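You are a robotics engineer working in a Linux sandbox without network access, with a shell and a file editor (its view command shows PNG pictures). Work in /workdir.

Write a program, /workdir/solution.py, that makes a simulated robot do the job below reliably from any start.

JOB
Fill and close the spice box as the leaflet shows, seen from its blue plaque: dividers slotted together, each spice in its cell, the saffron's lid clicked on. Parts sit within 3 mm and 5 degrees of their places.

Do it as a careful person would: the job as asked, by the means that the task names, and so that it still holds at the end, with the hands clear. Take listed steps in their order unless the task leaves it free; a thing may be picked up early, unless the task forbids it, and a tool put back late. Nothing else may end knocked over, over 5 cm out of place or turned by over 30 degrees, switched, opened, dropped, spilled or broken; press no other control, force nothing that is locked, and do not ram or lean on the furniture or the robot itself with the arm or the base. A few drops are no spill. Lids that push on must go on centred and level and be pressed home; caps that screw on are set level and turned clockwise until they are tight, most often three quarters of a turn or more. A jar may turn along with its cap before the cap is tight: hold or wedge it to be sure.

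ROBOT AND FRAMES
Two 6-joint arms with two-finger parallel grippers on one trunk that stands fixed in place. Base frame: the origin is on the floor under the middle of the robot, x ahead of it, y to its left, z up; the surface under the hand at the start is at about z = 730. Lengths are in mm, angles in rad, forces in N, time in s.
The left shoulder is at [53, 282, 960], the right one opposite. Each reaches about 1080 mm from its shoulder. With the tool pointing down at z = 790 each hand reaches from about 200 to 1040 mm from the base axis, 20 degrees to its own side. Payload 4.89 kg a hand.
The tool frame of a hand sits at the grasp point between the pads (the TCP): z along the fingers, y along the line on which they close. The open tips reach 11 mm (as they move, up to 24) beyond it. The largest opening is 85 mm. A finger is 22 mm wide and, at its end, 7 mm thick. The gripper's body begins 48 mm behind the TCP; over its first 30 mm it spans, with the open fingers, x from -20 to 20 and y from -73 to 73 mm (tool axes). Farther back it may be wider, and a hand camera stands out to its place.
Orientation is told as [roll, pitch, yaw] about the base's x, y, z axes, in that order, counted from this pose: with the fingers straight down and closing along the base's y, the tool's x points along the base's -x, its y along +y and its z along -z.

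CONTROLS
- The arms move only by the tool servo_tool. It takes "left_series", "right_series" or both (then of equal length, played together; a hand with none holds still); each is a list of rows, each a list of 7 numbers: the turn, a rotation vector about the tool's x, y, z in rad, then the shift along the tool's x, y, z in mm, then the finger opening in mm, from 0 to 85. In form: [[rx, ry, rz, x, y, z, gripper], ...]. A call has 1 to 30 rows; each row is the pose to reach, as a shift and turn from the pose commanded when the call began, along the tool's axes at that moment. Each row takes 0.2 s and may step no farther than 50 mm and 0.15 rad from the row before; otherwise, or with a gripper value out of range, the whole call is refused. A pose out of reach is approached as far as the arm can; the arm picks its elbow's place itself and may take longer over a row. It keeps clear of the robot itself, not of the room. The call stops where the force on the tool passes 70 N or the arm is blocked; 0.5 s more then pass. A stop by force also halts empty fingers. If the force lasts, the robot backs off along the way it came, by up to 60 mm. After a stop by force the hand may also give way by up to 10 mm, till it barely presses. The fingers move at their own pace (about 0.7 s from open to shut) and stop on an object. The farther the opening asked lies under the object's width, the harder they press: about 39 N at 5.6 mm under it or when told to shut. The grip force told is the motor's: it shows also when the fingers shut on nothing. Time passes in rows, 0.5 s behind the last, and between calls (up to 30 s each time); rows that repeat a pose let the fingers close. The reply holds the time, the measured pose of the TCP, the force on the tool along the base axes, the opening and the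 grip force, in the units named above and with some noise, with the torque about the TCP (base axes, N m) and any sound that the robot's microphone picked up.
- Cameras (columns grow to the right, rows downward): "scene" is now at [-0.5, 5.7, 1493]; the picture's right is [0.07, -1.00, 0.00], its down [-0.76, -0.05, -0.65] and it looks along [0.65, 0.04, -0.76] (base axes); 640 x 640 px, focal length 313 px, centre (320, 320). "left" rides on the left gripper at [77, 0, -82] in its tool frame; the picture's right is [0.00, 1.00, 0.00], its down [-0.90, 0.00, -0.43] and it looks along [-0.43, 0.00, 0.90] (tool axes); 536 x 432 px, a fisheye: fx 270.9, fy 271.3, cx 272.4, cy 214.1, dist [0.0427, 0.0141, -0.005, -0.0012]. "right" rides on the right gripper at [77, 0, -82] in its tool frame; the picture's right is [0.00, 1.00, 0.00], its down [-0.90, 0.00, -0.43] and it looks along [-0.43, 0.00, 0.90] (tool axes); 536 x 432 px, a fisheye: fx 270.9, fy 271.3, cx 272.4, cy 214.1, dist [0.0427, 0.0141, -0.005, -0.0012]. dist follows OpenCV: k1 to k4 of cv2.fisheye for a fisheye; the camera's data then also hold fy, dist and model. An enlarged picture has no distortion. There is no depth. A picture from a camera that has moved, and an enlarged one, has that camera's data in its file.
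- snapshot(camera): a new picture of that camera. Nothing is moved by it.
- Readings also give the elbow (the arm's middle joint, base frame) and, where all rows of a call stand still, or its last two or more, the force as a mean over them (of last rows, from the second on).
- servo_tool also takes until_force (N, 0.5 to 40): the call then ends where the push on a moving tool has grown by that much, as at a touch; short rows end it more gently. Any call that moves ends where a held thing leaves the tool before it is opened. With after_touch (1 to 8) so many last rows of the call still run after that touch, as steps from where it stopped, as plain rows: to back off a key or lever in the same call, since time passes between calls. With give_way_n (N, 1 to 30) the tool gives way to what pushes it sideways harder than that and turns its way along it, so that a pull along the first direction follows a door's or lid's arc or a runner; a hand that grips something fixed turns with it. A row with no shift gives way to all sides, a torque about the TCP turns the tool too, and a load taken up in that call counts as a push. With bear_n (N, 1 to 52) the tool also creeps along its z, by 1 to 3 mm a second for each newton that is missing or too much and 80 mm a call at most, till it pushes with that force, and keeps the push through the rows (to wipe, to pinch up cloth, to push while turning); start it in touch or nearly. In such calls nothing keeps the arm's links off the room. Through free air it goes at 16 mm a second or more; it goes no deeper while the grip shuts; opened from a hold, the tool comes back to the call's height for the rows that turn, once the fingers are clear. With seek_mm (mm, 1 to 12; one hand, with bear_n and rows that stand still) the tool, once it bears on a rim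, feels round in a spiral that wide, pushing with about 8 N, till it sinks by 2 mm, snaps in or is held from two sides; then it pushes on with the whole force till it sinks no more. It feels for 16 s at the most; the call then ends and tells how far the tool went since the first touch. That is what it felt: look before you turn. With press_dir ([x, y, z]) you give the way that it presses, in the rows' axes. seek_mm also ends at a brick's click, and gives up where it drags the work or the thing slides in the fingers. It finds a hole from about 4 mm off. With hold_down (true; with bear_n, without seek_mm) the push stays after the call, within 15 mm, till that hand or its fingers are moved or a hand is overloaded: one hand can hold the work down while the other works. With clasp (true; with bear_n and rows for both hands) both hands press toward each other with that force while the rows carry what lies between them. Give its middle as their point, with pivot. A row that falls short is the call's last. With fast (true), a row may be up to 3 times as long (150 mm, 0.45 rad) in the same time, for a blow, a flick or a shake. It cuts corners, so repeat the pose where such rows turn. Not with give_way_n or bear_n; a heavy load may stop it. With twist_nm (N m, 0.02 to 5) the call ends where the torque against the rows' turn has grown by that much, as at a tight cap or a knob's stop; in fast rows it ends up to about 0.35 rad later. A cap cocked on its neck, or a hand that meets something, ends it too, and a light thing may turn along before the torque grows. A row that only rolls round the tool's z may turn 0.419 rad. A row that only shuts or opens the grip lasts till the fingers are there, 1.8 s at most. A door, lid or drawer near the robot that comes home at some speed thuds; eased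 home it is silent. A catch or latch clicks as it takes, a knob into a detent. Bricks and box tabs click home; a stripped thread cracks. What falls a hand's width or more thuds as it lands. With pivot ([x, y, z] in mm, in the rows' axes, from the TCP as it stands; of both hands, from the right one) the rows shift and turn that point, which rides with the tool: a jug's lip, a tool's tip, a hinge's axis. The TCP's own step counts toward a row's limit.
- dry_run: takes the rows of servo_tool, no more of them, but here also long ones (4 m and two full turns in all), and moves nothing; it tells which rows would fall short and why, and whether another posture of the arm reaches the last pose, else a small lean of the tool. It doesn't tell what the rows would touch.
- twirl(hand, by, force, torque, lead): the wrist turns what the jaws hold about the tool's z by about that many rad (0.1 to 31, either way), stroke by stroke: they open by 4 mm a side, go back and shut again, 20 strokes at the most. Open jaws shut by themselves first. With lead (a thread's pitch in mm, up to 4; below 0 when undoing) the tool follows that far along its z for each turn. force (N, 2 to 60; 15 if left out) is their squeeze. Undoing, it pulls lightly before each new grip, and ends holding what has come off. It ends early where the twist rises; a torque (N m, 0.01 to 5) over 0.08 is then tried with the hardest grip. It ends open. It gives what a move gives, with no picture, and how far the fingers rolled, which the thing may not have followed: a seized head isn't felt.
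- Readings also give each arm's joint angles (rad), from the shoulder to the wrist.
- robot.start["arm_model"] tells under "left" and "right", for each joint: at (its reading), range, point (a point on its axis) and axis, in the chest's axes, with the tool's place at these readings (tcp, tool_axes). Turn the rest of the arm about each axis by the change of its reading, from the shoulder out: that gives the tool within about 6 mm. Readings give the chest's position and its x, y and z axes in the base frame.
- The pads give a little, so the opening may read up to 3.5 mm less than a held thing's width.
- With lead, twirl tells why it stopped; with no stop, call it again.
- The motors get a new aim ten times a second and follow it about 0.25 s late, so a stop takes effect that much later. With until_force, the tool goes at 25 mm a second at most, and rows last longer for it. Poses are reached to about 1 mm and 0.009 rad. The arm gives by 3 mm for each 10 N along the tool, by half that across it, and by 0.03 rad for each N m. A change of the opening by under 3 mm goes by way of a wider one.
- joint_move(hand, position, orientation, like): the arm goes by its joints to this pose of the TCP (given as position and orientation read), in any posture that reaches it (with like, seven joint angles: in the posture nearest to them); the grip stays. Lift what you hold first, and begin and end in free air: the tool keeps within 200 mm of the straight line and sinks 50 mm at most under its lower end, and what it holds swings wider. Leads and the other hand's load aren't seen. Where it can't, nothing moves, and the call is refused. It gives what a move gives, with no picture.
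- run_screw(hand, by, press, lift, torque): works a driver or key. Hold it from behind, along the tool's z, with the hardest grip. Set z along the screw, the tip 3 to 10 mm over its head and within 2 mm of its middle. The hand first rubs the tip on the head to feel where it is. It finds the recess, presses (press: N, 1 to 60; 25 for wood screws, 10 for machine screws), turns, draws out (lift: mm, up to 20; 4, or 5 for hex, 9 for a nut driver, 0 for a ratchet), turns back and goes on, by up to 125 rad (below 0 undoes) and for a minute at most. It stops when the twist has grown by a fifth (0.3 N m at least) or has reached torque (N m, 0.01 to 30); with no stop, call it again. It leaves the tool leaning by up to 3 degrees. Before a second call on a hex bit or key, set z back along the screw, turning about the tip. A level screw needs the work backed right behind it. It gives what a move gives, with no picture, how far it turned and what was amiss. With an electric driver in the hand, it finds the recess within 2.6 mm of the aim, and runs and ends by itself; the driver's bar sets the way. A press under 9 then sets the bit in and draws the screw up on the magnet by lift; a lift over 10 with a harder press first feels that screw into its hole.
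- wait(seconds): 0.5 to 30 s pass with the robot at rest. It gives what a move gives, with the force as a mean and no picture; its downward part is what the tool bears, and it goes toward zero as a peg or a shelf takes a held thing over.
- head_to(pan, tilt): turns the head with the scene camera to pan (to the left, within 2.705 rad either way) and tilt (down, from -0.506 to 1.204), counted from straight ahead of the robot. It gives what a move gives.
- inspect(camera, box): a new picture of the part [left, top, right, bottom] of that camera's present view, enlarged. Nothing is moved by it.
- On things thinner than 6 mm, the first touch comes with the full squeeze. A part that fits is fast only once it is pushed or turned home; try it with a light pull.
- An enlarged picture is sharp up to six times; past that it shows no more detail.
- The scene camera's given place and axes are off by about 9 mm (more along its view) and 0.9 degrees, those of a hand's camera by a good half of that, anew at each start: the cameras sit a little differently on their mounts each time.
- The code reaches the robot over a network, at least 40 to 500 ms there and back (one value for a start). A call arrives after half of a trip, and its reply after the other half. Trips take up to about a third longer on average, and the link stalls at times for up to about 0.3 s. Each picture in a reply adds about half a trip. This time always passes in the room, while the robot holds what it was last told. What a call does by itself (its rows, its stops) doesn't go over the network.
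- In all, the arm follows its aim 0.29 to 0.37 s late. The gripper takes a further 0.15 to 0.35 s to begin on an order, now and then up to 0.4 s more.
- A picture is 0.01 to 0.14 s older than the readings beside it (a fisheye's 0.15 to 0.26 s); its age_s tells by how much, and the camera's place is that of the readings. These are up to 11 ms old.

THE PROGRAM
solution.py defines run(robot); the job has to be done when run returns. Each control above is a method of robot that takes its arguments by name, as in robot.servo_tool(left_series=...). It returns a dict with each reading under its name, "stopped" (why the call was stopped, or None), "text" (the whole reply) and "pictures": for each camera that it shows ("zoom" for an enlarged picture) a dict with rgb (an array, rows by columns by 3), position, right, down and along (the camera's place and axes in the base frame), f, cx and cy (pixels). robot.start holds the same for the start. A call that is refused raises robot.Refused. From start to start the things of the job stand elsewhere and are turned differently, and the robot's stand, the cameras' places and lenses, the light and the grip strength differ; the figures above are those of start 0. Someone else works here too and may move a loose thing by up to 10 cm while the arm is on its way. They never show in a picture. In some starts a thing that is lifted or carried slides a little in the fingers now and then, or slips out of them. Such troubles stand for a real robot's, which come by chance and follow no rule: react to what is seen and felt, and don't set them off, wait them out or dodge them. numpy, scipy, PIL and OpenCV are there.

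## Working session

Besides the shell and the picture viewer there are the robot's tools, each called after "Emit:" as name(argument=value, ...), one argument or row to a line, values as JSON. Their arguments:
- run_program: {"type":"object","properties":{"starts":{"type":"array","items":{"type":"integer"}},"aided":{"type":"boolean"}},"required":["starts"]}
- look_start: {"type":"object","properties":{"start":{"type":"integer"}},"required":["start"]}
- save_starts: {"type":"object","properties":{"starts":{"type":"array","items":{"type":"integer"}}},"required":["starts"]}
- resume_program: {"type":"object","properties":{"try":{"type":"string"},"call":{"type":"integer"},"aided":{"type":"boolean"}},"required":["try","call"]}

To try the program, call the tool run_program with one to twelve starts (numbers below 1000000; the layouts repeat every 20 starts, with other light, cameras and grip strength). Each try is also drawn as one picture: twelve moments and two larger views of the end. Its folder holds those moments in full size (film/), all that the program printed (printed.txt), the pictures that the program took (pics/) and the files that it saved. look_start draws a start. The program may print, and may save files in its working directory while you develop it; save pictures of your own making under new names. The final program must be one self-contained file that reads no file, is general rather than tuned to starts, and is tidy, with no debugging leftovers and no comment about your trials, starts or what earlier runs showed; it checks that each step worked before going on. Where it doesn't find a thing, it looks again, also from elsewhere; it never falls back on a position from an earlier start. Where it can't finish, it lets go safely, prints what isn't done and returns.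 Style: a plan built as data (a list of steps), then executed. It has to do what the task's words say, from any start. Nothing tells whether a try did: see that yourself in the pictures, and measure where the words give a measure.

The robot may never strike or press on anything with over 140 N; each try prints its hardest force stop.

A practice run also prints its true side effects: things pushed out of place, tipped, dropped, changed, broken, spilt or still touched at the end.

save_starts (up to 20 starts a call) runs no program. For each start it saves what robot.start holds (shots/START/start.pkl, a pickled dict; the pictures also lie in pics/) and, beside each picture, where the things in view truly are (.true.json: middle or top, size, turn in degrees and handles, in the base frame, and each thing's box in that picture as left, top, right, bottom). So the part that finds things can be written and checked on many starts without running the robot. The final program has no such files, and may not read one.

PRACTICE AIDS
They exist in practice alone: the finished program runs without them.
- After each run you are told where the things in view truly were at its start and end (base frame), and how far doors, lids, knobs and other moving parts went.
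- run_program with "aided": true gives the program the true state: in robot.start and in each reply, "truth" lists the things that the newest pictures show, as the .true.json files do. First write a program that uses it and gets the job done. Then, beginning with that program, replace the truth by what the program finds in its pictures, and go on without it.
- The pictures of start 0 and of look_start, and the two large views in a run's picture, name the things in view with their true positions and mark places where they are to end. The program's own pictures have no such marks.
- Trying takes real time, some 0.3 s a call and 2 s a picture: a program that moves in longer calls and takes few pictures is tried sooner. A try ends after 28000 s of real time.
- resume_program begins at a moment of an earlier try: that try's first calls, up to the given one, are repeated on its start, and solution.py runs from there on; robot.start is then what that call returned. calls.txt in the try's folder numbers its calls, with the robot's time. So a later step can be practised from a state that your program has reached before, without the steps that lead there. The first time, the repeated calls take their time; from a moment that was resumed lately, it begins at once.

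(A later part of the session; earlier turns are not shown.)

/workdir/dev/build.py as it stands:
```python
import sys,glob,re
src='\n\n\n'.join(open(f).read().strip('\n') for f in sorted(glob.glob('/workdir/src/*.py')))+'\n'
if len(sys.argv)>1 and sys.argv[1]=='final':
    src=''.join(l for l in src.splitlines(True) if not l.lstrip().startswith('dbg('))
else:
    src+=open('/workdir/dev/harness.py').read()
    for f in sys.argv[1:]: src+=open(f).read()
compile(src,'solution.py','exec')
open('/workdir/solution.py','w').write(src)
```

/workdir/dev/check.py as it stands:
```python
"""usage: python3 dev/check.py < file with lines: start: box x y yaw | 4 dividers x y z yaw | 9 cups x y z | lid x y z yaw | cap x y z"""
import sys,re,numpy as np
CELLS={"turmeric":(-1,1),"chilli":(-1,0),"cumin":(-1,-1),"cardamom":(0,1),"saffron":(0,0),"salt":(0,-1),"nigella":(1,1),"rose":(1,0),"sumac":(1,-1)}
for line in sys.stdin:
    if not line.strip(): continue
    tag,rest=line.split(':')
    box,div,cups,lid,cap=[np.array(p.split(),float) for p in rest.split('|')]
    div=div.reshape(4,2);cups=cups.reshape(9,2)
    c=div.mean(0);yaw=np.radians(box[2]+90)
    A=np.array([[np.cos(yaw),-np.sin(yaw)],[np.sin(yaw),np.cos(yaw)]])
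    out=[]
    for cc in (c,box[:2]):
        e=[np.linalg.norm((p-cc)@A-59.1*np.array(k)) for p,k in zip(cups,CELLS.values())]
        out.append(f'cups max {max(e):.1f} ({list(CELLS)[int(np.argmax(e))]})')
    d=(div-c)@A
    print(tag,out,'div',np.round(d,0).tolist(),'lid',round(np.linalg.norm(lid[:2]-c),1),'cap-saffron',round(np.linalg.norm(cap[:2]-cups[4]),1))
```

Emit:
run_program(
  starts=[103,7,1028,1039,17,1023,1007,1036,11,1011,1006,1018],
)

```text
start 103: the program ran to its end; ended at 1286 s after 684 calls; force stops 0; side effects: none; picture: runs/034_start103/film.png
truly, at the start (base frame, mm): spice box middle [574.0, -26.0, 748.0], turned -92.0 degrees; dark divider middle [442.0, 245.0, 750.0], turned -111.0 degrees; dark divider middle [470.0, 234.0, 750.0], turned -111.0 degrees; pale divider middle [498.0, 223.0, 750.0], turned -111.0 degrees; pale divider middle [526.0, 212.0, 750.0], turned -111.0 degrees; turmeric cup middle [407.0, -352.0, 753.0], turned 80.0 degrees; chilli cup middle [409.0, -140.0, 753.0], turned -13.0 degrees; cumin cup middle [689.0, -278.0, 753.0], turned 0.0 degrees; cardamom cup middle [405.0, -43.0, 753.0], turned 132.0 degrees; saffron cup middle [507.0, -397.0, 753.0], turned -72.0 degrees; salt cup middle [590.0, -216.0, 753.0], turned 71.0 degrees; nigella cup middle [511.0, -309.0, 753.0], turned -97.0 degrees; rose petal cup middle [706.0, -170.0, 753.0], turned -177.0 degrees; sumac cup middle [322.0, -149.0, 753.0], turned 160.0 degrees; spice box lid middle [728.0, 217.0, 761.0], turned -169.0 degrees; saffron cup lid middle [725.0, 30.0, 736.0], turned 80.0 degrees
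truly, at the end (base frame, mm): spice box middle [573.0, -28.0, 748.0], turned -92.0 degrees; dark divider middle [603.0, -29.0, 752.0], turned -92.0 degrees; dark divider middle [544.0, -27.0, 752.0], turned -92.0 degrees; pale divider middle [574.0, 1.0, 752.0], turned 178.0 degrees; pale divider middle [572.0, -57.0, 752.0], turned 178.0 degrees; turmeric cup middle [515.0, 33.0, 760.0], turned 123.0 degrees; chilli cup middle [514.0, -26.0, 760.0], turned 30.0 degrees; cumin cup middle [512.0, -85.0, 760.0], turned 43.0 degrees; cardamom cup middle [576.0, 31.0, 760.0], turned 174.0 degrees; saffron cup middle [574.0, -28.0, 760.0], turned -29.0 degrees; salt cup middle [571.0, -87.0, 760.0], turned 114.0 degrees; nigella cup middle [634.0, 27.0, 760.0], turned -121.0 degrees; rose petal cup middle [632.0, -31.0, 760.0], turned -135.0 degrees; sumac cup middle [630.0, -89.0, 760.0], turned -157.0 degrees; spice box lid middle [574.0, -27.0, 791.0], turned 178.0 degrees; saffron cup lid middle [574.0, -28.0, 780.0], turned 44.0 degrees
close the box: lost
The box is filled and closed.

start 7: the program ran to its end; ended at 1289 s after 644 calls; force stops 0; side effects: none; picture: runs/034_start7/film.png
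truly, at the start (base frame, mm): spice box middle [666.0, 37.0, 748.0], turned -89.0 degrees; dark divider middle [507.0, 251.0, 750.0], turned -83.0 degrees; dark divider middle [537.0, 254.0, 750.0], turned -83.0 degrees; pale divider middle [567.0, 258.0, 750.0], turned -83.0 degrees; pale divider middle [596.0, 261.0, 750.0], turned -83.0 degrees; turmeric cup middle [601.0, -250.0, 753.0], turned 38.0 degrees; chilli cup middle [579.0, -134.0, 753.0], turned 43.0 degrees; cumin cup middle [781.0, -368.0, 753.0], turned -85.0 degrees; cardamom cup middle [453.0, -336.0, 753.0], turned 71.0 degrees; saffron cup middle [801.0, -188.0, 753.0], turned 96.0 degrees; salt cup middle [488.0, 57.0, 753.0], turned -115.0 degrees; nigella cup middle [686.0, -342.0, 753.0], turned 25.0 degrees; rose petal cup middle [684.0, -118.0, 753.0], turned 134.0 degrees; sumac cup middle [705.0, -227.0, 753.0], turned 65.0 degrees; spice box lid middle [882.0, 284.0, 761.0], turned 159.0 degrees; saffron cup lid middle [826.0, 57.0, 736.0], turned 62.0 degrees
truly, at the end (base frame, mm): spice box middle [667.0, 37.0, 748.0], turned -89.0 degrees; dark divider middle [696.0, 38.0, 752.0], turned -89.0 degrees; dark divider middle [637.0, 37.0, 752.0], turned -89.0 degrees; pale divider middle [666.0, 67.0, 752.0], turned 2.0 degrees; pale divider middle [668.0, 8.0, 752.0], turned 2.0 degrees; turmeric cup middle [607.0, 95.0, 760.0], turned -6.0 degrees; chilli cup middle [608.0, 35.0, 760.0], turned -1.0 degrees; cumin cup middle [608.0, -22.0, 760.0], turned -128.0 degrees; cardamom cup middle [666.0, 97.0, 760.0], turned 27.0 degrees; saffron cup middle [667.0, 38.0, 760.0], turned 53.0 degrees; salt cup middle [667.0, -22.0, 760.0], turned -159.0 degrees; nigella cup middle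 [725.0, 97.0, 760.0], turned -19.0 degrees; rose petal cup middle [726.0, 37.0, 760.0], turned 137.0 degrees; sumac cup middle [727.0, -20.0, 760.0], turned 21.0 degrees; spice box lid middle [668.0, 36.0, 791.0], turned -179.0 degrees; saffron cup lid middle [667.0, 38.0, 780.0], turned 18.0 degrees
close the box: lost
The box is filled and closed.

start 1028: the program ran to its end; ended at 1228 s after 634 calls; force stops 0; side effects: none; picture: runs/034_start1028/film.png
truly, at the start (base frame, mm): spice box middle [719.0, 120.0, 748.0], turned -90.0 degrees; dark divider middle [494.0, 386.0, 750.0], turned -127.0 degrees; dark divider middle [518.0, 368.0, 750.0], turned -127.0 degrees; pale divider middle [542.0, 350.0, 750.0], turned -127.0 degrees; pale divider middle [566.0, 332.0, 750.0], turned -127.0 degrees; turmeric cup middle [768.0, -185.0, 753.0], turned 133.0 degrees; chilli cup middle [529.0, 88.0, 753.0], turned -80.0 degrees; cumin cup middle [429.0, -169.0, 753.0], turned -31.0 degrees; cardamom cup middle [861.0, 135.0, 753.0], turned 174.0 degrees; saffron cup middle [876.0, -243.0, 753.0], turned -116.0 degrees; salt cup middle [674.0, -179.0, 753.0], turned -121.0 degrees; nigella cup middle [456.0, -58.0, 753.0], turned 0.0 degrees; rose petal cup middle [601.0, -58.0, 753.0], turned 119.0 degrees; sumac cup middle [844.0, -79.0, 753.0], turned 131.0 degrees; spice box lid middle [870.0, 363.0, 761.0], turned -80.0 degrees; saffron cup lid middle [871.0, 30.0, 736.0], turned 93.0 degrees
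truly, at the end (base frame, mm): spice box middle [720.0, 120.0, 748.0], turned -90.0 degrees; dark divider middle [750.0, 120.0, 752.0], turned 90.0 degrees; dark divider middle [690.0, 120.0, 752.0], turned 90.0 degrees; pale divider middle [720.0, 149.0, 752.0], turned 180.0 degrees; pale divider middle [720.0, 90.0, 752.0], turned 180.0 degrees; turmeric cup middle [661.0, 178.0, 760.0], turned 177.0 degrees; chilli cup middle [660.0, 119.0, 760.0], turned -34.0 degrees; cumin cup middle [660.0, 61.0, 760.0], turned 13.0 degrees; cardamom cup middle [720.0, 179.0, 760.0], turned 146.0 degrees; saffron cup middle [719.0, 119.0, 760.0], turned -71.0 degrees; salt cup middle [719.0, 60.0, 760.0], turned -76.0 degrees; nigella cup middle [778.0, 178.0, 760.0], turned 46.0 degrees; rose petal cup middle [779.0, 120.0, 760.0], turned 164.0 degrees; sumac cup middle [778.0, 59.0, 760.0], turned 176.0 degrees; spice box lid middle [720.0, 120.0, 791.0], turned -90.0 degrees; saffron cup lid middle [719.0, 119.0, 780.0], turned 138.0 degrees
close the box: lost
The box is filled and closed.

start 1039: the program ran to its end; ended at 1411 s after 727 calls; force stops 0; side effects: none; picture: runs/034_start1039/film.png
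truly, at the start (base frame, mm): spice box middle [720.0, 52.0, 748.0], turned -89.0 degrees; dark divider middle [601.0, 361.0, 750.0], turned -96.0 degrees; dark divider middle [630.0, 358.0, 750.0], turned -96.0 degrees; pale divider middle [660.0, 355.0, 750.0], turned -96.0 degrees; pale divider middle [690.0, 352.0, 750.0], turned -96.0 degrees; turmeric cup middle [706.0, -292.0, 753.0], turned -56.0 degrees; chilli cup middle [922.0, -294.0, 753.0], turned 143.0 degrees; cumin cup middle [693.0, -129.0, 753.0], turned 142.0 degrees; cardamom cup middle [560.0, 180.0, 753.0], turned -58.0 degrees; saffron cup middle [794.0, -110.0, 753.0], turned 72.0 degrees; salt cup middle [449.0, -44.0, 753.0], turned 175.0 degrees; nigella cup middle [526.0, -157.0, 753.0], turned -174.0 degrees; rose petal cup middle [574.0, -11.0, 753.0], turned -97.0 degrees; sumac cup middle [538.0, 70.0, 753.0], turned 83.0 degrees; spice box lid middle [930.0, 336.0, 761.0], turned -60.0 degrees; saffron cup lid middle [874.0, -6.0, 736.0], turned -91.0 degrees
truly, at the end (base frame, mm): spice box middle [719.0, 52.0, 748.0], turned -89.0 degrees; dark divider middle [749.0, 53.0, 752.0], turned 91.0 degrees; dark divider middle [690.0, 52.0, 752.0], turned 91.0 degrees; pale divider middle [719.0, 82.0, 752.0], turned -179.0 degrees; pale divider middle [720.0, 23.0, 752.0], turned -179.0 degrees; turmeric cup middle [659.0, 110.0, 760.0], turned -99.0 degrees; chilli cup middle [660.0, 52.0, 760.0], turned 99.0 degrees; cumin cup middle [661.0, -7.0, 760.0], turned 102.0 degrees; cardamom cup middle [718.0, 111.0, 760.0], turned -101.0 degrees; saffron cup middle [720.0, 53.0, 760.0], turned 57.0 degrees; salt cup middle [720.0, -7.0, 760.0], turned 131.0 degrees; nigella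 cup middle [778.0, 111.0, 760.0], turned 143.0 degrees; rose petal cup middle [779.0, 53.0, 760.0], turned -141.0 degrees; sumac cup middle [780.0, -6.0, 760.0], turned 38.0 degrees; spice box lid middle [719.0, 52.0, 791.0], turned -89.0 degrees; saffron cup lid middle [720.0, 53.0, 780.0], turned -135.0 degrees
close the box: the part slipped out of the fingers
close the box: lost
The box is filled and closed.

start 17: the program ran to its end; ended at 1197 s after 671 calls; force stops 0; side effects: none; picture: runs/034_start17/film.png
truly, at the start (base frame, mm): spice box middle [670.0, 197.0, 748.0], turned -89.0 degrees; dark divider middle [512.0, 433.0, 750.0], turned -89.0 degrees; dark divider middle [542.0, 433.0, 750.0], turned -89.0 degrees; pale divider middle [572.0, 434.0, 750.0], turned -89.0 degrees; pale divider middle [602.0, 434.0, 750.0], turned -89.0 degrees; turmeric cup middle [570.0, 41.0, 753.0], turned -81.0 degrees; chilli cup middle [606.0, -112.0, 753.0], turned -80.0 degrees; cumin cup middle [683.0, -141.0, 753.0], turned -87.0 degrees; cardamom cup middle [475.0, 257.0, 753.0], turned -4.0 degrees; saffron cup middle [839.0, -202.0, 753.0], turned 90.0 degrees; salt cup middle [734.0, -30.0, 753.0], turned -44.0 degrees; nigella cup middle [567.0, -205.0, 753.0], turned -34.0 degrees; rose petal cup middle [823.0, 38.0, 753.0], turned 116.0 degrees; sumac cup middle [426.0, -90.0, 753.0], turned 121.0 degrees; spice box lid middle [811.0, 428.0, 761.0], turned -84.0 degrees; saffron cup lid middle [838.0, 174.0, 736.0], turned 92.0 degrees
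truly, at the end (base frame, mm): spice box middle [672.0, 197.0, 748.0], turned -89.0 degrees; dark divider middle [702.0, 198.0, 752.0], turned -89.0 degrees; dark divider middle [643.0, 197.0, 752.0], turned -89.0 degrees; pale divider middle [672.0, 227.0, 752.0], turned 1.0 degrees; pale divider middle [673.0, 168.0, 752.0], turned 1.0 degrees; turmeric cup middle [613.0, 255.0, 760.0], turned -58.0 degrees; chilli cup middle [612.0, 197.0, 760.0], turned -124.0 degrees; cumin cup middle [614.0, 138.0, 760.0], turned -131.0 degrees; cardamom cup middle [671.0, 256.0, 760.0], turned -48.0 degrees; saffron cup middle [672.0, 196.0, 760.0], turned 46.0 degrees; salt cup middle [672.0, 139.0, 760.0], turned -88.0 degrees; nigella cup middle [730.0, 257.0, 760.0], turned -78.0 degrees; rose petal cup middle [731.0, 198.0, 760.0], turned 72.0 degrees; sumac cup middle [731.0, 141.0, 760.0], turned 78.0 degrees; spice box lid middle [671.0, 197.0, 791.0], turned -89.0 degrees; saffron cup lid middle [672.0, 196.0, 780.0], turned 49.0 degrees
close the box: lost
The box is filled and closed.

start 1023: the program ran to its end; ended at 1385 s after 612 calls; force stops 0; side effects: none; picture: runs/034_start1023/film.png
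truly, at the start (base frame, mm): spice box middle [574.0, -26.0, 748.0], turned -92.0 degrees; dark divider middle [442.0, 245.0, 750.0], turned -111.0 degrees; dark divider middle [470.0, 234.0, 750.0], turned -111.0 degrees; pale divider middle [498.0, 223.0, 750.0], turned -111.0 degrees; pale divider middle [526.0, 212.0, 750.0], turned -111.0 degrees; turmeric cup middle [407.0, -352.0, 753.0], turned 80.0 degrees; chilli cup middle [409.0, -140.0, 753.0], turned -13.0 degrees; cumin cup middle [689.0, -278.0, 753.0], turned 0.0 degrees; cardamom cup middle [405.0, -43.0, 753.0], turned 132.0 degrees; saffron cup middle [507.0, -397.0, 753.0], turned -72.0 degrees; salt cup middle [590.0, -216.0, 753.0], turned 71.0 degrees; nigella cup middle [511.0, -309.0, 753.0], turned -97.0 degrees; rose petal cup middle [706.0, -170.0, 753.0], turned -177.0 degrees; sumac cup middle [322.0, -149.0, 753.0], turned 160.0 degrees; spice box lid middle [728.0, 217.0, 761.0], turned -169.0 degrees; saffron cup lid middle [725.0, 30.0, 736.0], turned 80.0 degrees
truly, at the end (base frame, mm): spice box middle [574.0, -27.0, 748.0], turned -92.0 degrees; dark divider middle [604.0, -28.0, 752.0], turned -92.0 degrees; dark divider middle [545.0, -27.0, 752.0], turned -92.0 degrees; pale divider middle [575.0, 2.0, 752.0], turned 178.0 degrees; pale divider middle [574.0, -57.0, 752.0], turned 178.0 degrees; turmeric cup middle [516.0, 33.0, 760.0], turned 123.0 degrees; chilli cup middle [514.0, -26.0, 760.0], turned 31.0 degrees; cumin cup middle [512.0, -85.0, 760.0], turned 44.0 degrees; cardamom cup middle [576.0, 31.0, 760.0], turned 175.0 degrees; saffron cup middle [574.0, -28.0, 760.0], turned -37.0 degrees; salt cup middle [571.0, -87.0, 760.0], turned 115.0 degrees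; nigella cup middle [634.0, 30.0, 760.0], turned -121.0 degrees; rose petal cup middle [633.0, -30.0, 760.0], turned -130.0 degrees; sumac cup middle [631.0, -89.0, 760.0], turned -156.0 degrees; spice box lid middle [575.0, -27.0, 791.0], turned 178.0 degrees; saffron cup lid middle [574.0, -28.0, 780.0], turned 54.0 degrees
put the saffron in its cell: the part slipped out of the fingers
close the box: lost
The box is filled and closed.

start 1007: the program ran to its end; ended at 1312 s after 713 calls; force stops 0; side effects: none; picture: runs/034_start1007/film.png
truly, at the start (base frame, mm): spice box middle [666.0, 37.0, 748.0], turned -89.0 degrees; dark divider middle [507.0, 251.0, 750.0], turned -83.0 degrees; dark divider middle [537.0, 254.0, 750.0], turned -83.0 degrees; pale divider middle [567.0, 258.0, 750.0], turned -83.0 degrees; pale divider middle [596.0, 261.0, 750.0], turned -83.0 degrees; turmeric cup middle [601.0, -250.0, 753.0], turned 38.0 degrees; chilli cup middle [579.0, -134.0, 753.0], turned 43.0 degrees; cumin cup middle [781.0, -368.0, 753.0], turned -85.0 degrees; cardamom cup middle [453.0, -336.0, 753.0], turned 71.0 degrees; saffron cup middle [801.0, -188.0, 753.0], turned 96.0 degrees; salt cup middle [488.0, 57.0, 753.0], turned -115.0 degrees; nigella cup middle [686.0, -342.0, 753.0], turned 25.0 degrees; rose petal cup middle [684.0, -118.0, 753.0], turned 134.0 degrees; sumac cup middle [705.0, -227.0, 753.0], turned 65.0 degrees; spice box lid middle [882.0, 284.0, 761.0], turned 159.0 degrees; saffron cup lid middle [826.0, 57.0, 736.0], turned 62.0 degrees
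truly, at the end (base frame, mm): spice box middle [666.0, 37.0, 748.0], turned -88.0 degrees; dark divider middle [697.0, 38.0, 752.0], turned -88.0 degrees; dark divider middle [637.0, 36.0, 752.0], turned -88.0 degrees; pale divider middle [665.0, 66.0, 752.0], turned 2.0 degrees; pale divider middle [668.0, 7.0, 752.0], turned 2.0 degrees; turmeric cup middle [606.0, 92.0, 760.0], turned -5.0 degrees; chilli cup middle [607.0, 34.0, 760.0], turned 17.0 degrees; cumin cup middle [610.0, -26.0, 760.0], turned -123.0 degrees; cardamom cup middle [663.0, 96.0, 760.0], turned 28.0 degrees; saffron cup middle [667.0, 37.0, 760.0], turned 53.0 degrees; salt cup middle [668.0, -22.0, 760.0], turned -158.0 degrees; nigella cup middle [722.0, 98.0, 760.0], turned -18.0 degrees; rose petal cup middle [725.0, 39.0, 760.0], turned 138.0 degrees; sumac cup middle [728.0, -20.0, 760.0], turned 22.0 degrees; spice box lid middle [667.0, 36.0, 791.0], turned -178.0 degrees; saffron cup lid middle [667.0, 37.0, 780.0], turned 19.0 degrees
close the box: lost
close the box: the part slipped out of the fingers
The box is filled and closed.

start 1036: the program ran to its end; ended at 1307 s after 715 calls; force stops 0; side effects: none; picture: runs/034_start1036/film.png
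truly, at the start (base frame, mm): spice box middle [719.0, 70.0, 748.0], turned -90.0 degrees; dark divider middle [606.0, 305.0, 750.0], turned -79.0 degrees; dark divider middle [636.0, 310.0, 750.0], turned -79.0 degrees; pale divider middle [665.0, 316.0, 750.0], turned -79.0 degrees; pale divider middle [695.0, 321.0, 750.0], turned -79.0 degrees; turmeric cup middle [591.0, -211.0, 753.0], turned 180.0 degrees; chilli cup middle [443.0, -241.0, 753.0], turned 125.0 degrees; cumin cup middle [819.0, -196.0, 753.0], turned 25.0 degrees; cardamom cup middle [711.0, -195.0, 753.0], turned 5.0 degrees; saffron cup middle [744.0, -295.0, 753.0], turned 168.0 degrees; salt cup middle [649.0, -90.0, 753.0], turned -116.0 degrees; nigella cup middle [551.0, 49.0, 753.0], turned 58.0 degrees; rose petal cup middle [872.0, 156.0, 753.0], turned 179.0 degrees; sumac cup middle [499.0, -47.0, 753.0], turned -111.0 degrees; spice box lid middle [908.0, 336.0, 761.0], turned 124.0 degrees; saffron cup lid middle [811.0, -114.0, 736.0], turned 97.0 degrees
truly, at the end (base frame, mm): spice box middle [718.0, 70.0, 748.0], turned -91.0 degrees; dark divider middle [749.0, 70.0, 752.0], turned 89.0 degrees; dark divider middle [690.0, 70.0, 752.0], turned 89.0 degrees; pale divider middle [719.0, 100.0, 752.0], turned -1.0 degrees; pale divider middle [718.0, 40.0, 752.0], turned -1.0 degrees; turmeric cup middle [660.0, 129.0, 760.0], turned -136.0 degrees; chilli cup middle [660.0, 70.0, 760.0], turned 169.0 degrees; cumin cup middle [659.0, 12.0, 760.0], turned 9.0 degrees; cardamom cup middle [720.0, 129.0, 760.0], turned 50.0 degrees; saffron cup middle [719.0, 70.0, 760.0], turned -147.0 degrees; salt cup middle [717.0, 12.0, 760.0], turned -127.0 degrees; nigella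 cup middle [777.0, 127.0, 760.0], turned 100.0 degrees; rose petal cup middle [778.0, 69.0, 760.0], turned -160.0 degrees; sumac cup middle [776.0, 10.0, 760.0], turned -66.0 degrees; spice box lid middle [720.0, 71.0, 791.0], turned 89.0 degrees; saffron cup lid middle [719.0, 70.0, 780.0], turned 62.0 degrees
put the nigella in its cell: the nigella is not where it should be
close the box: lost
The box is filled and closed.

start 11: the program ran to its end; ended at 1237 s after 643 calls; force stops 0; side effects: none; picture: runs/034_start11/film.png
truly, at the start (base frame, mm): spice box middle [608.0, 84.0, 748.0], turned -102.0 degrees; dark divider middle [513.0, 338.0, 750.0], turned -109.0 degrees; dark divider middle [542.0, 329.0, 750.0], turned -109.0 degrees; pale divider middle [570.0, 319.0, 750.0], turned -109.0 degrees; pale divider middle [598.0, 310.0, 750.0], turned -109.0 degrees; turmeric cup middle [566.0, -253.0, 753.0], turned 49.0 degrees; chilli cup middle [476.0, -259.0, 753.0], turned 60.0 degrees; cumin cup middle [650.0, -168.0, 753.0], turned -14.0 degrees; cardamom cup middle [362.0, -211.0, 753.0], turned 45.0 degrees; saffron cup middle [681.0, -90.0, 753.0], turned 177.0 degrees; salt cup middle [501.0, -163.0, 753.0], turned 165.0 degrees; nigella cup middle [405.0, -112.0, 753.0], turned -8.0 degrees; rose petal cup middle [347.0, 83.0, 753.0], turned 121.0 degrees; sumac cup middle [427.0, 56.0, 753.0], turned 89.0 degrees; spice box lid middle [776.0, 350.0, 761.0], turned -98.0 degrees; saffron cup lid middle [576.0, -129.0, 736.0], turned -88.0 degrees
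truly, at the end (base frame, mm): spice box middle [607.0, 83.0, 748.0], turned -103.0 degrees; dark divider middle [636.0, 76.0, 752.0], turned -103.0 degrees; dark divider middle [579.0, 90.0, 752.0], turned -103.0 degrees; pale divider middle [614.0, 111.0, 752.0], turned 167.0 degrees; pale divider middle [601.0, 54.0, 752.0], turned 167.0 degrees; turmeric cup middle [563.0, 153.0, 760.0], turned 81.0 degrees; chilli cup middle [549.0, 96.0, 760.0], turned 92.0 degrees; cumin cup middle [536.0, 39.0, 760.0], turned 19.0 degrees; cardamom cup middle [621.0, 140.0, 760.0], turned 77.0 degrees; saffron cup middle [607.0, 83.0, 760.0], turned 169.0 degrees; salt cup middle [594.0, 25.0, 760.0], turned -158.0 degrees; nigella cup middle [677.0, 126.0, 760.0], turned 25.0 degrees; rose petal cup middle [665.0, 70.0, 760.0], turned 153.0 degrees; sumac cup middle [651.0, 11.0, 760.0], turned 120.0 degrees; spice box lid middle [608.0, 83.0, 791.0], turned -103.0 degrees; saffron cup lid middle [607.0, 83.0, 780.0], turned -56.0 degrees
put the salt in its cell: the salt is not where it should be
close the box: lost
The box is filled and closed.

start 1011: the program ran to its end; ended at 1155 s after 574 calls; force stops 0; side effects: none; picture: runs/034_start1011/film.png
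truly, at the start (base frame, mm): spice box middle [608.0, 84.0, 748.0], turned -102.0 degrees; dark divider middle [513.0, 339.0, 750.0], turned -109.0 degrees; dark divider middle [541.0, 329.0, 750.0], turned -109.0 degrees; pale divider middle [570.0, 320.0, 750.0], turned -109.0 degrees; pale divider middle [598.0, 310.0, 750.0], turned -109.0 degrees; turmeric cup middle [567.0, -253.0, 753.0], turned 49.0 degrees; chilli cup middle [476.0, -259.0, 753.0], turned 60.0 degrees; cumin cup middle [650.0, -168.0, 753.0], turned -14.0 degrees; cardamom cup middle [362.0, -210.0, 753.0], turned 45.0 degrees; saffron cup middle [681.0, -90.0, 753.0], turned 177.0 degrees; salt cup middle [501.0, -163.0, 753.0], turned 165.0 degrees; nigella cup middle [405.0, -112.0, 753.0], turned -8.0 degrees; rose petal cup middle [347.0, 84.0, 753.0], turned 121.0 degrees; sumac cup middle [427.0, 56.0, 753.0], turned 89.0 degrees; spice box lid middle [776.0, 350.0, 761.0], turned -97.0 degrees; saffron cup lid middle [576.0, -129.0, 736.0], turned -88.0 degrees
truly, at the end (base frame, mm): spice box middle [608.0, 84.0, 748.0], turned -103.0 degrees; dark divider middle [637.0, 77.0, 752.0], turned -102.0 degrees; dark divider middle [580.0, 90.0, 752.0], turned -103.0 degrees; pale divider middle [615.0, 112.0, 752.0], turned 167.0 degrees; pale divider middle [602.0, 54.0, 752.0], turned 167.0 degrees; turmeric cup middle [563.0, 153.0, 760.0], turned 81.0 degrees; chilli cup middle [550.0, 95.0, 760.0], turned 93.0 degrees; cumin cup middle [537.0, 38.0, 760.0], turned 19.0 degrees; cardamom cup middle [621.0, 141.0, 760.0], turned 77.0 degrees; saffron cup middle [608.0, 84.0, 760.0], turned 176.0 degrees; salt cup middle [595.0, 25.0, 760.0], turned -162.0 degrees; nigella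 cup middle [678.0, 127.0, 760.0], turned 53.0 degrees; rose petal cup middle [665.0, 71.0, 760.0], turned 153.0 degrees; sumac cup middle [654.0, 13.0, 760.0], turned 121.0 degrees; spice box lid middle [608.0, 83.0, 791.0], turned -103.0 degrees; saffron cup lid middle [608.0, 84.0, 780.0], turned -56.0 degrees
put the nigella in its cell: the nigella is not where it should be
close the box: lost
The box is filled and closed.

start 1006: the program ran to its end; ended at 1521 s after 699 calls; force stops 0; side effects: none; picture: runs/034_start1006/film.png
truly, at the start (base frame, mm): spice box middle [431.0, 189.0, 748.0], turned 3.0 degrees; dark divider middle [457.0, 423.0, 750.0], turned -73.0 degrees; dark divider middle [485.0, 432.0, 750.0], turned -73.0 degrees; pale divider middle [514.0, 441.0, 750.0], turned -73.0 degrees; pale divider middle [543.0, 449.0, 750.0], turned -73.0 degrees; turmeric cup middle [545.0, 15.0, 753.0], turned 145.0 degrees; chilli cup middle [446.0, 13.0, 753.0], turned 93.0 degrees; cumin cup middle [735.0, -137.0, 753.0], turned 9.0 degrees; cardamom cup middle [711.0, 250.0, 753.0], turned -5.0 degrees; saffron cup middle [784.0, -227.0, 753.0], turned 41.0 degrees; salt cup middle [635.0, 47.0, 753.0], turned 55.0 degrees; nigella cup middle [637.0, 154.0, 753.0], turned -71.0 degrees; rose petal cup middle [724.0, 124.0, 753.0], turned -9.0 degrees; sumac cup middle [491.0, -172.0, 753.0], turned -42.0 degrees; spice box lid middle [822.0, 437.0, 761.0], turned -130.0 degrees; saffron cup lid middle [740.0, 35.0, 736.0], turned 149.0 degrees
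truly, at the end (base frame, mm): spice box middle [430.0, 191.0, 748.0], turned 3.0 degrees; dark divider middle [428.0, 221.0, 752.0], turned 3.0 degrees; dark divider middle [431.0, 163.0, 752.0], turned 3.0 degrees; pale divider middle [400.0, 190.0, 752.0], turned -87.0 degrees; pale divider middle [459.0, 194.0, 752.0], turned -87.0 degrees; turmeric cup middle [374.0, 131.0, 760.0], turned 103.0 degrees; chilli cup middle [433.0, 134.0, 760.0], turned 52.0 degrees; cumin cup middle [491.0, 136.0, 760.0], turned -32.0 degrees; cardamom cup middle [371.0, 188.0, 760.0], turned -47.0 degrees; saffron cup middle [430.0, 192.0, 760.0], turned 89.0 degrees; salt cup middle [488.0, 195.0, 760.0], turned 103.0 degrees; nigella cup middle [367.0, 247.0, 760.0], turned -24.0 degrees; rose petal cup middle [426.0, 250.0, 760.0], turned 81.0 degrees; sumac cup middle [485.0, 255.0, 760.0], turned 6.0 degrees; spice box lid middle [429.0, 191.0, 791.0], turned -87.0 degrees; saffron cup lid middle [430.0, 192.0, 780.0], turned 107.0 degrees
put the turmeric in its cell: the turmeric is not where it should be
close the box: lost
The box is filled and closed.

start 1018: the program ran to its end; ended at 1187 s after 661 calls; force stops 0; side effects: none; picture: runs/034_start1018/film.png
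truly, at the start (base frame, mm): spice box middle [654.0, 127.0, 748.0], turned -8.0 degrees; dark divider middle [480.0, 400.0, 750.0], turned -86.0 degrees; dark divider middle [510.0, 402.0, 750.0], turned -86.0 degrees; pale divider middle [540.0, 404.0, 750.0], turned -86.0 degrees; pale divider middle [570.0, 407.0, 750.0], turned -86.0 degrees; turmeric cup middle [828.0, -277.0, 753.0], turned -93.0 degrees; chilli cup middle [782.0, -150.0, 753.0], turned 156.0 degrees; cumin cup middle [484.0, -147.0, 753.0], turned 105.0 degrees; cardamom cup middle [407.0, 87.0, 753.0], turned -1.0 degrees; saffron cup middle [702.0, -41.0, 753.0], turned 70.0 degrees; salt cup middle [579.0, -76.0, 753.0], turned 24.0 degrees; nigella cup middle [402.0, -18.0, 753.0], turned 68.0 degrees; rose petal cup middle [538.0, -253.0, 753.0], turned 22.0 degrees; sumac cup middle [741.0, -278.0, 753.0], turned 108.0 degrees; spice box lid middle [769.0, 403.0, 761.0], turned -89.0 degrees; saffron cup lid middle [687.0, -136.0, 736.0], turned 178.0 degrees
truly, at the end (base frame, mm): spice box middle [653.0, 129.0, 748.0], turned -9.0 degrees; dark divider middle [658.0, 159.0, 752.0], turned -9.0 degrees; dark divider middle [649.0, 100.0, 752.0], turned -9.0 degrees; pale divider middle [624.0, 134.0, 752.0], turned 82.0 degrees; pale divider middle [682.0, 126.0, 752.0], turned 81.0 degrees; turmeric cup middle [586.0, 80.0, 760.0], turned -58.0 degrees; chilli cup middle [643.0, 70.0, 760.0], turned -168.0 degrees; cumin cup middle [703.0, 63.0, 760.0], turned 141.0 degrees; cardamom cup middle [595.0, 138.0, 760.0], turned 36.0 degrees; saffron cup middle [654.0, 130.0, 760.0], turned 84.0 degrees; salt cup middle [711.0, 121.0, 760.0], turned 61.0 degrees; nigella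 cup middle [603.0, 196.0, 760.0], turned 104.0 degrees; rose petal cup middle [662.0, 187.0, 760.0], turned 58.0 degrees; sumac cup middle [720.0, 179.0, 760.0], turned 145.0 degrees; spice box lid middle [654.0, 130.0, 791.0], turned -99.0 degrees; saffron cup lid middle [654.0, 130.0, 780.0], turned -145.0 degrees
close the box: lost
The box is filled and closed.
```

```bash
cd /workdir && ls runs/034_start7 && python3 dev/check.py <<'EOF'
103: 573 -28 -92 | 603 -29 544 -27 574 1 572 -57 | 515 33 514 -26 512 -85 576 31 574 -28 571 -87 634 27 632 -31 630 -89 | 574 -27 | 574 -28
7: 667 37 -88.7 | 696 38 637 37 666 67 668 8 | 607 95 608 35 608 -22 666 97 667 38 667 -22 725 97 726 37 727 -20 | 668 36 | 667 38
1028: 720 120 -90 | 750 120 690 120 720 149 720 90 | 661 178 660 119 660 61 720 179 719 119 719 60 778 178 779 120 778 59 | 720 120 | 719 119
1039: 719 52 -89 | 749 53 690 52 719 82 720 23 | 659 110 660 52 661 -7 718 111 720 53 720 -7 778 111 779 53 780 -6 | 719 52 | 720 53
17: 672 197 -89 | 702 198 643 197 672 227 673 168 | 613 255 612 197 614 138 671 256 672 196 672 139 730 257 731 198 731 141 | 671 197 | 672 196
1023: 574 -27 -92 | 604 -28 545 -27 575 2 574 -57 | 516 33 514 -26 512 -85 576 31 574 -28 571 -87 634 30 633 -30 631 -89 | 575 -27 | 574 -28
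1007: 666 37 -88 | 697 38 637 36 665 66 668 7 | 606 92 607 34 610 -26 663 96 667 37 668 -22 722 98 725 39 728 -20 | 667 36 | 667 37
1036: 718 70 -91 | 749 70 690 70 719 100 718 40 | 660 129 660 70 659 12 720 129 719 70 717 12 777 127 778 69 776 10 | 720 71 | 719 70
11: 607 83 -103 | 636 76 579 90 614 111 601 54 | 563 153 549 96 536 39 621 140 607 83 594 25 677 126 665 70 651 11 | 608 83 | 607 83
1011: 608 84 -102.7 | 637 77 580 90 615 112 602 54 | 563 153 550 95 537 38 621 141 608 84 595 25 678 127 665 71 654 13 | 608 83 | 608 84
1006: 430 191 3 | 428 221 431 163 400 190 459 194 | 374 131 433 134 491 136 371 188 430 192 488 195 367 247 426 250 485 255 | 429 191 | 430 192
1018: 653 129 -8.7 | 658 159 649 100 624 134 682 126 | 586 80 643 70 703 63 595 138 654 130 711 121 603 196 662 187 720 179 | 654 130 | 654 130
EOF
for r in runs/034*; do echo $r $(grep -c "knob" $r/dbg.txt) $(grep "knob" $r/dbg.txt | awk '{print $NF}') $(grep "CHECK lid" $r/dbg.txt | cut -d' ' -f2-) $(grep CPU $r/dbg.txt) $(grep -c CRASH $r/dbg.txt); done
```

```text
calls.txt
dbg.txt
film
film.png
log.pkl
pics
printed.txt
solution.py
103 ['cups max 2.0 (nigella)', 'cups max 2.0 (nigella)'] div [[30.0, 0.0], [-29.0, -0.0], [-0.0, 29.0], [-0.0, -29.0]] lid 1.2 cap-saffron 0.0
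7 ['cups max 1.8 (rose)', 'cups max 1.9 (cumin)'] div [[29.0, -0.0], [-30.0, 0.0], [-0.0, 30.0], [1.0, -30.0]] lid 2.0 cap-saffron 0.0
1028 ['cups max 2.0 (sumac)', 'cups max 2.2 (sumac)'] div [[30.0, 0.0], [-30.0, 0.0], [0.0, 29.0], [0.0, -30.0]] lid 0.2 cap-saffron 0.0
1039 ['cups max 1.7 (nigella)', 'cups max 1.5 (nigella)'] div [[30.0, -0.0], [-30.0, 0.0], [0.0, 30.0], [-0.0, -30.0]] lid 0.7 cap-saffron 0.0
17 ['cups max 2.3 (sumac)', 'cups max 2.3 (sumac)'] div [[30.0, -0.0], [-30.0, 0.0], [0.0, 30.0], [-0.0, -30.0]] lid 1.6 cap-saffron 0.0
1023 ['cups max 1.7 (nigella)', 'cups max 1.5 (turmeric)'] div [[29.0, 1.0], [-29.0, -1.0], [-1.0, 29.0], [1.0, -29.0]] lid 0.7 cap-saffron 0.0
1007 ['cups max 1.8 (turmeric)', 'cups max 2.3 (turmeric)'] div [[30.0, 0.0], [-30.0, 0.0], [-1.0, 29.0], [0.0, -30.0]] lid 0.8 cap-saffron 0.0
1036 ['cups max 2.4 (nigella)', 'cups max 1.5 (nigella)'] div [[30.0, 1.0], [-29.0, -1.0], [-1.0, 30.0], [-0.0, -30.0]] lid 1.4 cap-saffron 0.0
11 ['cups max 1.7 (nigella)', 'cups max 1.6 (nigella)'] div [[29.0, -0.0], [-29.0, 1.0], [-0.0, 29.0], [0.0, -29.0]] lid 0.6 cap-saffron 0.0
1011 ['cups max 1.5 (chilli)', 'cups max 2.0 (chilli)'] div [[29.0, 0.0], [-29.0, 0.0], [0.0, 29.0], [0.0, -30.0]] lid 0.6 cap-saffron 0.0
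1006 ['cups max 1.2 (turmeric)', 'cups max 2.1 (turmeric)'] div [[29.0, -0.0], [-29.0, 0.0], [-0.0, 30.0], [0.0, -30.0]] lid 1.1 cap-saffron 0.0
1018 ['cups max 1.9 (chilli)', 'cups max 1.5 (cumin)'] div [[30.0, -0.0], [-30.0, -0.0], [-0.0, 30.0], [1.0, -29.0]] lid 0.8 cap-saffron 0.0
runs/034_start1006 1 0.68 CHECK lid -0.19 [-0.528 -0.991 -0.818 -0.0004] CPU 29 0
runs/034_start1007 1 0.73 CHECK lid 0.59 [0.169 -0.512 -0.726 0.0023] CPU 32 0
runs/034_start1011 0 CHECK lid -0.23 [-0.809 -0.856 -0.935 0.0001] CPU 24 0
runs/034_start1018 1 0.75 CHECK lid -0.34 [0.434 0.0264 -0.597 -0.0046] CPU 27 0
runs/034_start1023 1 0.71 CHECK lid -0.32 [0.658 0.380 -0.727 -0.0052] CPU 27 0
runs/034_start1028 1 0.75 CHECK lid -0.37 [0.202 -0.311 -0.990 -0.0013] CPU 27 0
runs/034_start103 1 0.71 CHECK lid -0.87 [0.849 0.380 -0.817 -0.0009] CPU 29 0
runs/034_start1036 1 0.74 CHECK lid -0.62 [0.886 0.518 -0.677 -0.0000] CPU 30 0
runs/034_start1039 2 0.71 0.67 CHECK lid -0.34 [-0.403 -0.675 -0.774 -0.0024] CPU 36 0
runs/034_start11 1 0.73 CHECK lid -0.05 [-0.0289 -0.572 -0.812 -0.0006] CPU 28 0
runs/034_start17 1 0.75 CHECK lid -0.53 [-0.750 0.0823 -0.930 -0.0007] CPU 27 0
runs/034_start7 0 CHECK lid 0.26 [1.054 -0.910 -0.764 -0.0003] CPU 24 0
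```

View /workdir/runs/034_start1007/film.png

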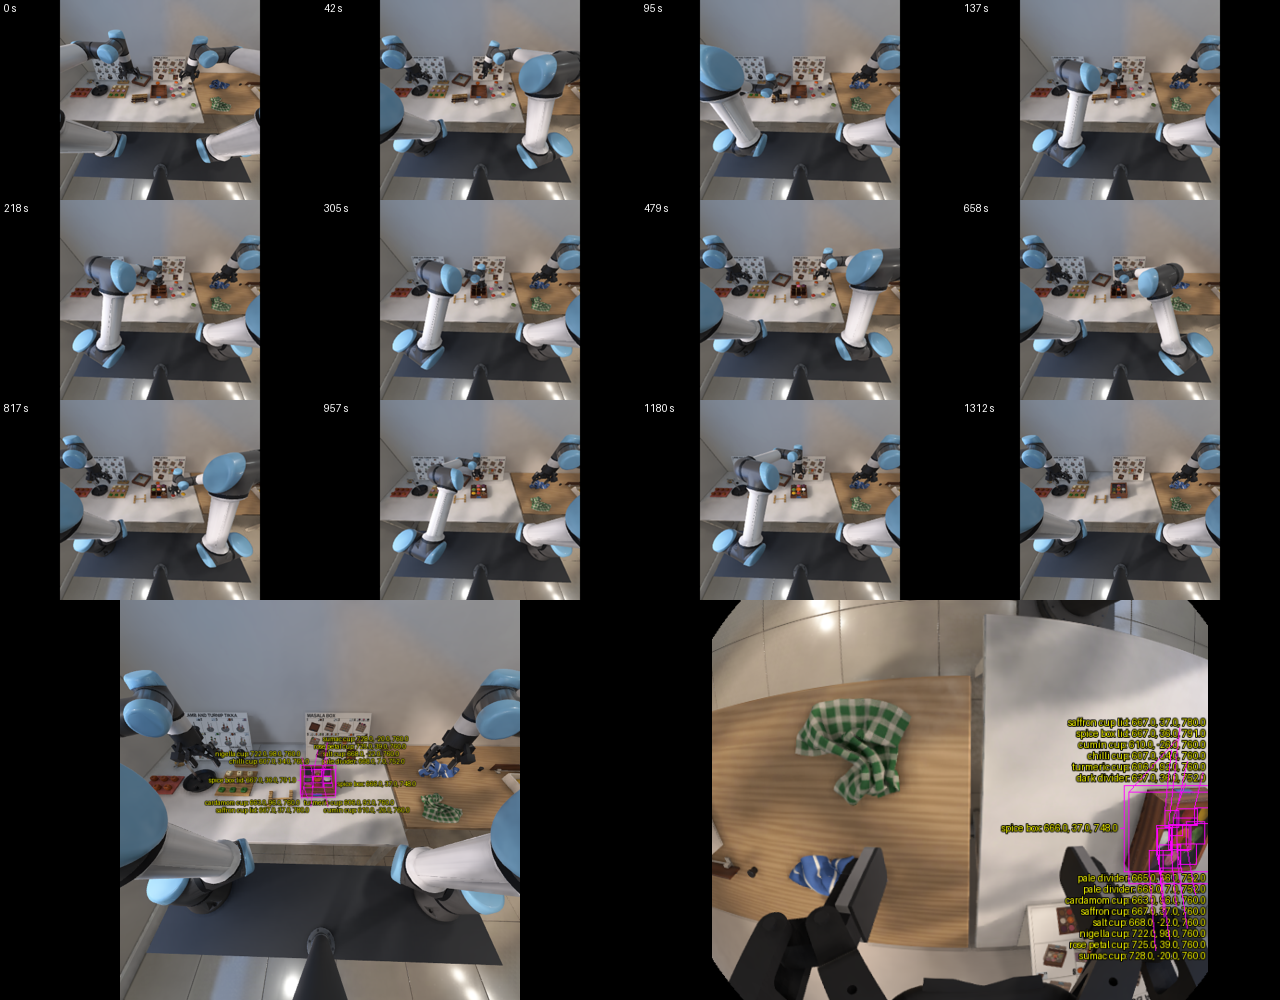

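```bash
cd /workdir && rm -rf dev/src_v5 && cp -r src dev/src_v5 && python3 dev/build.py
```

```text
(no output)
```

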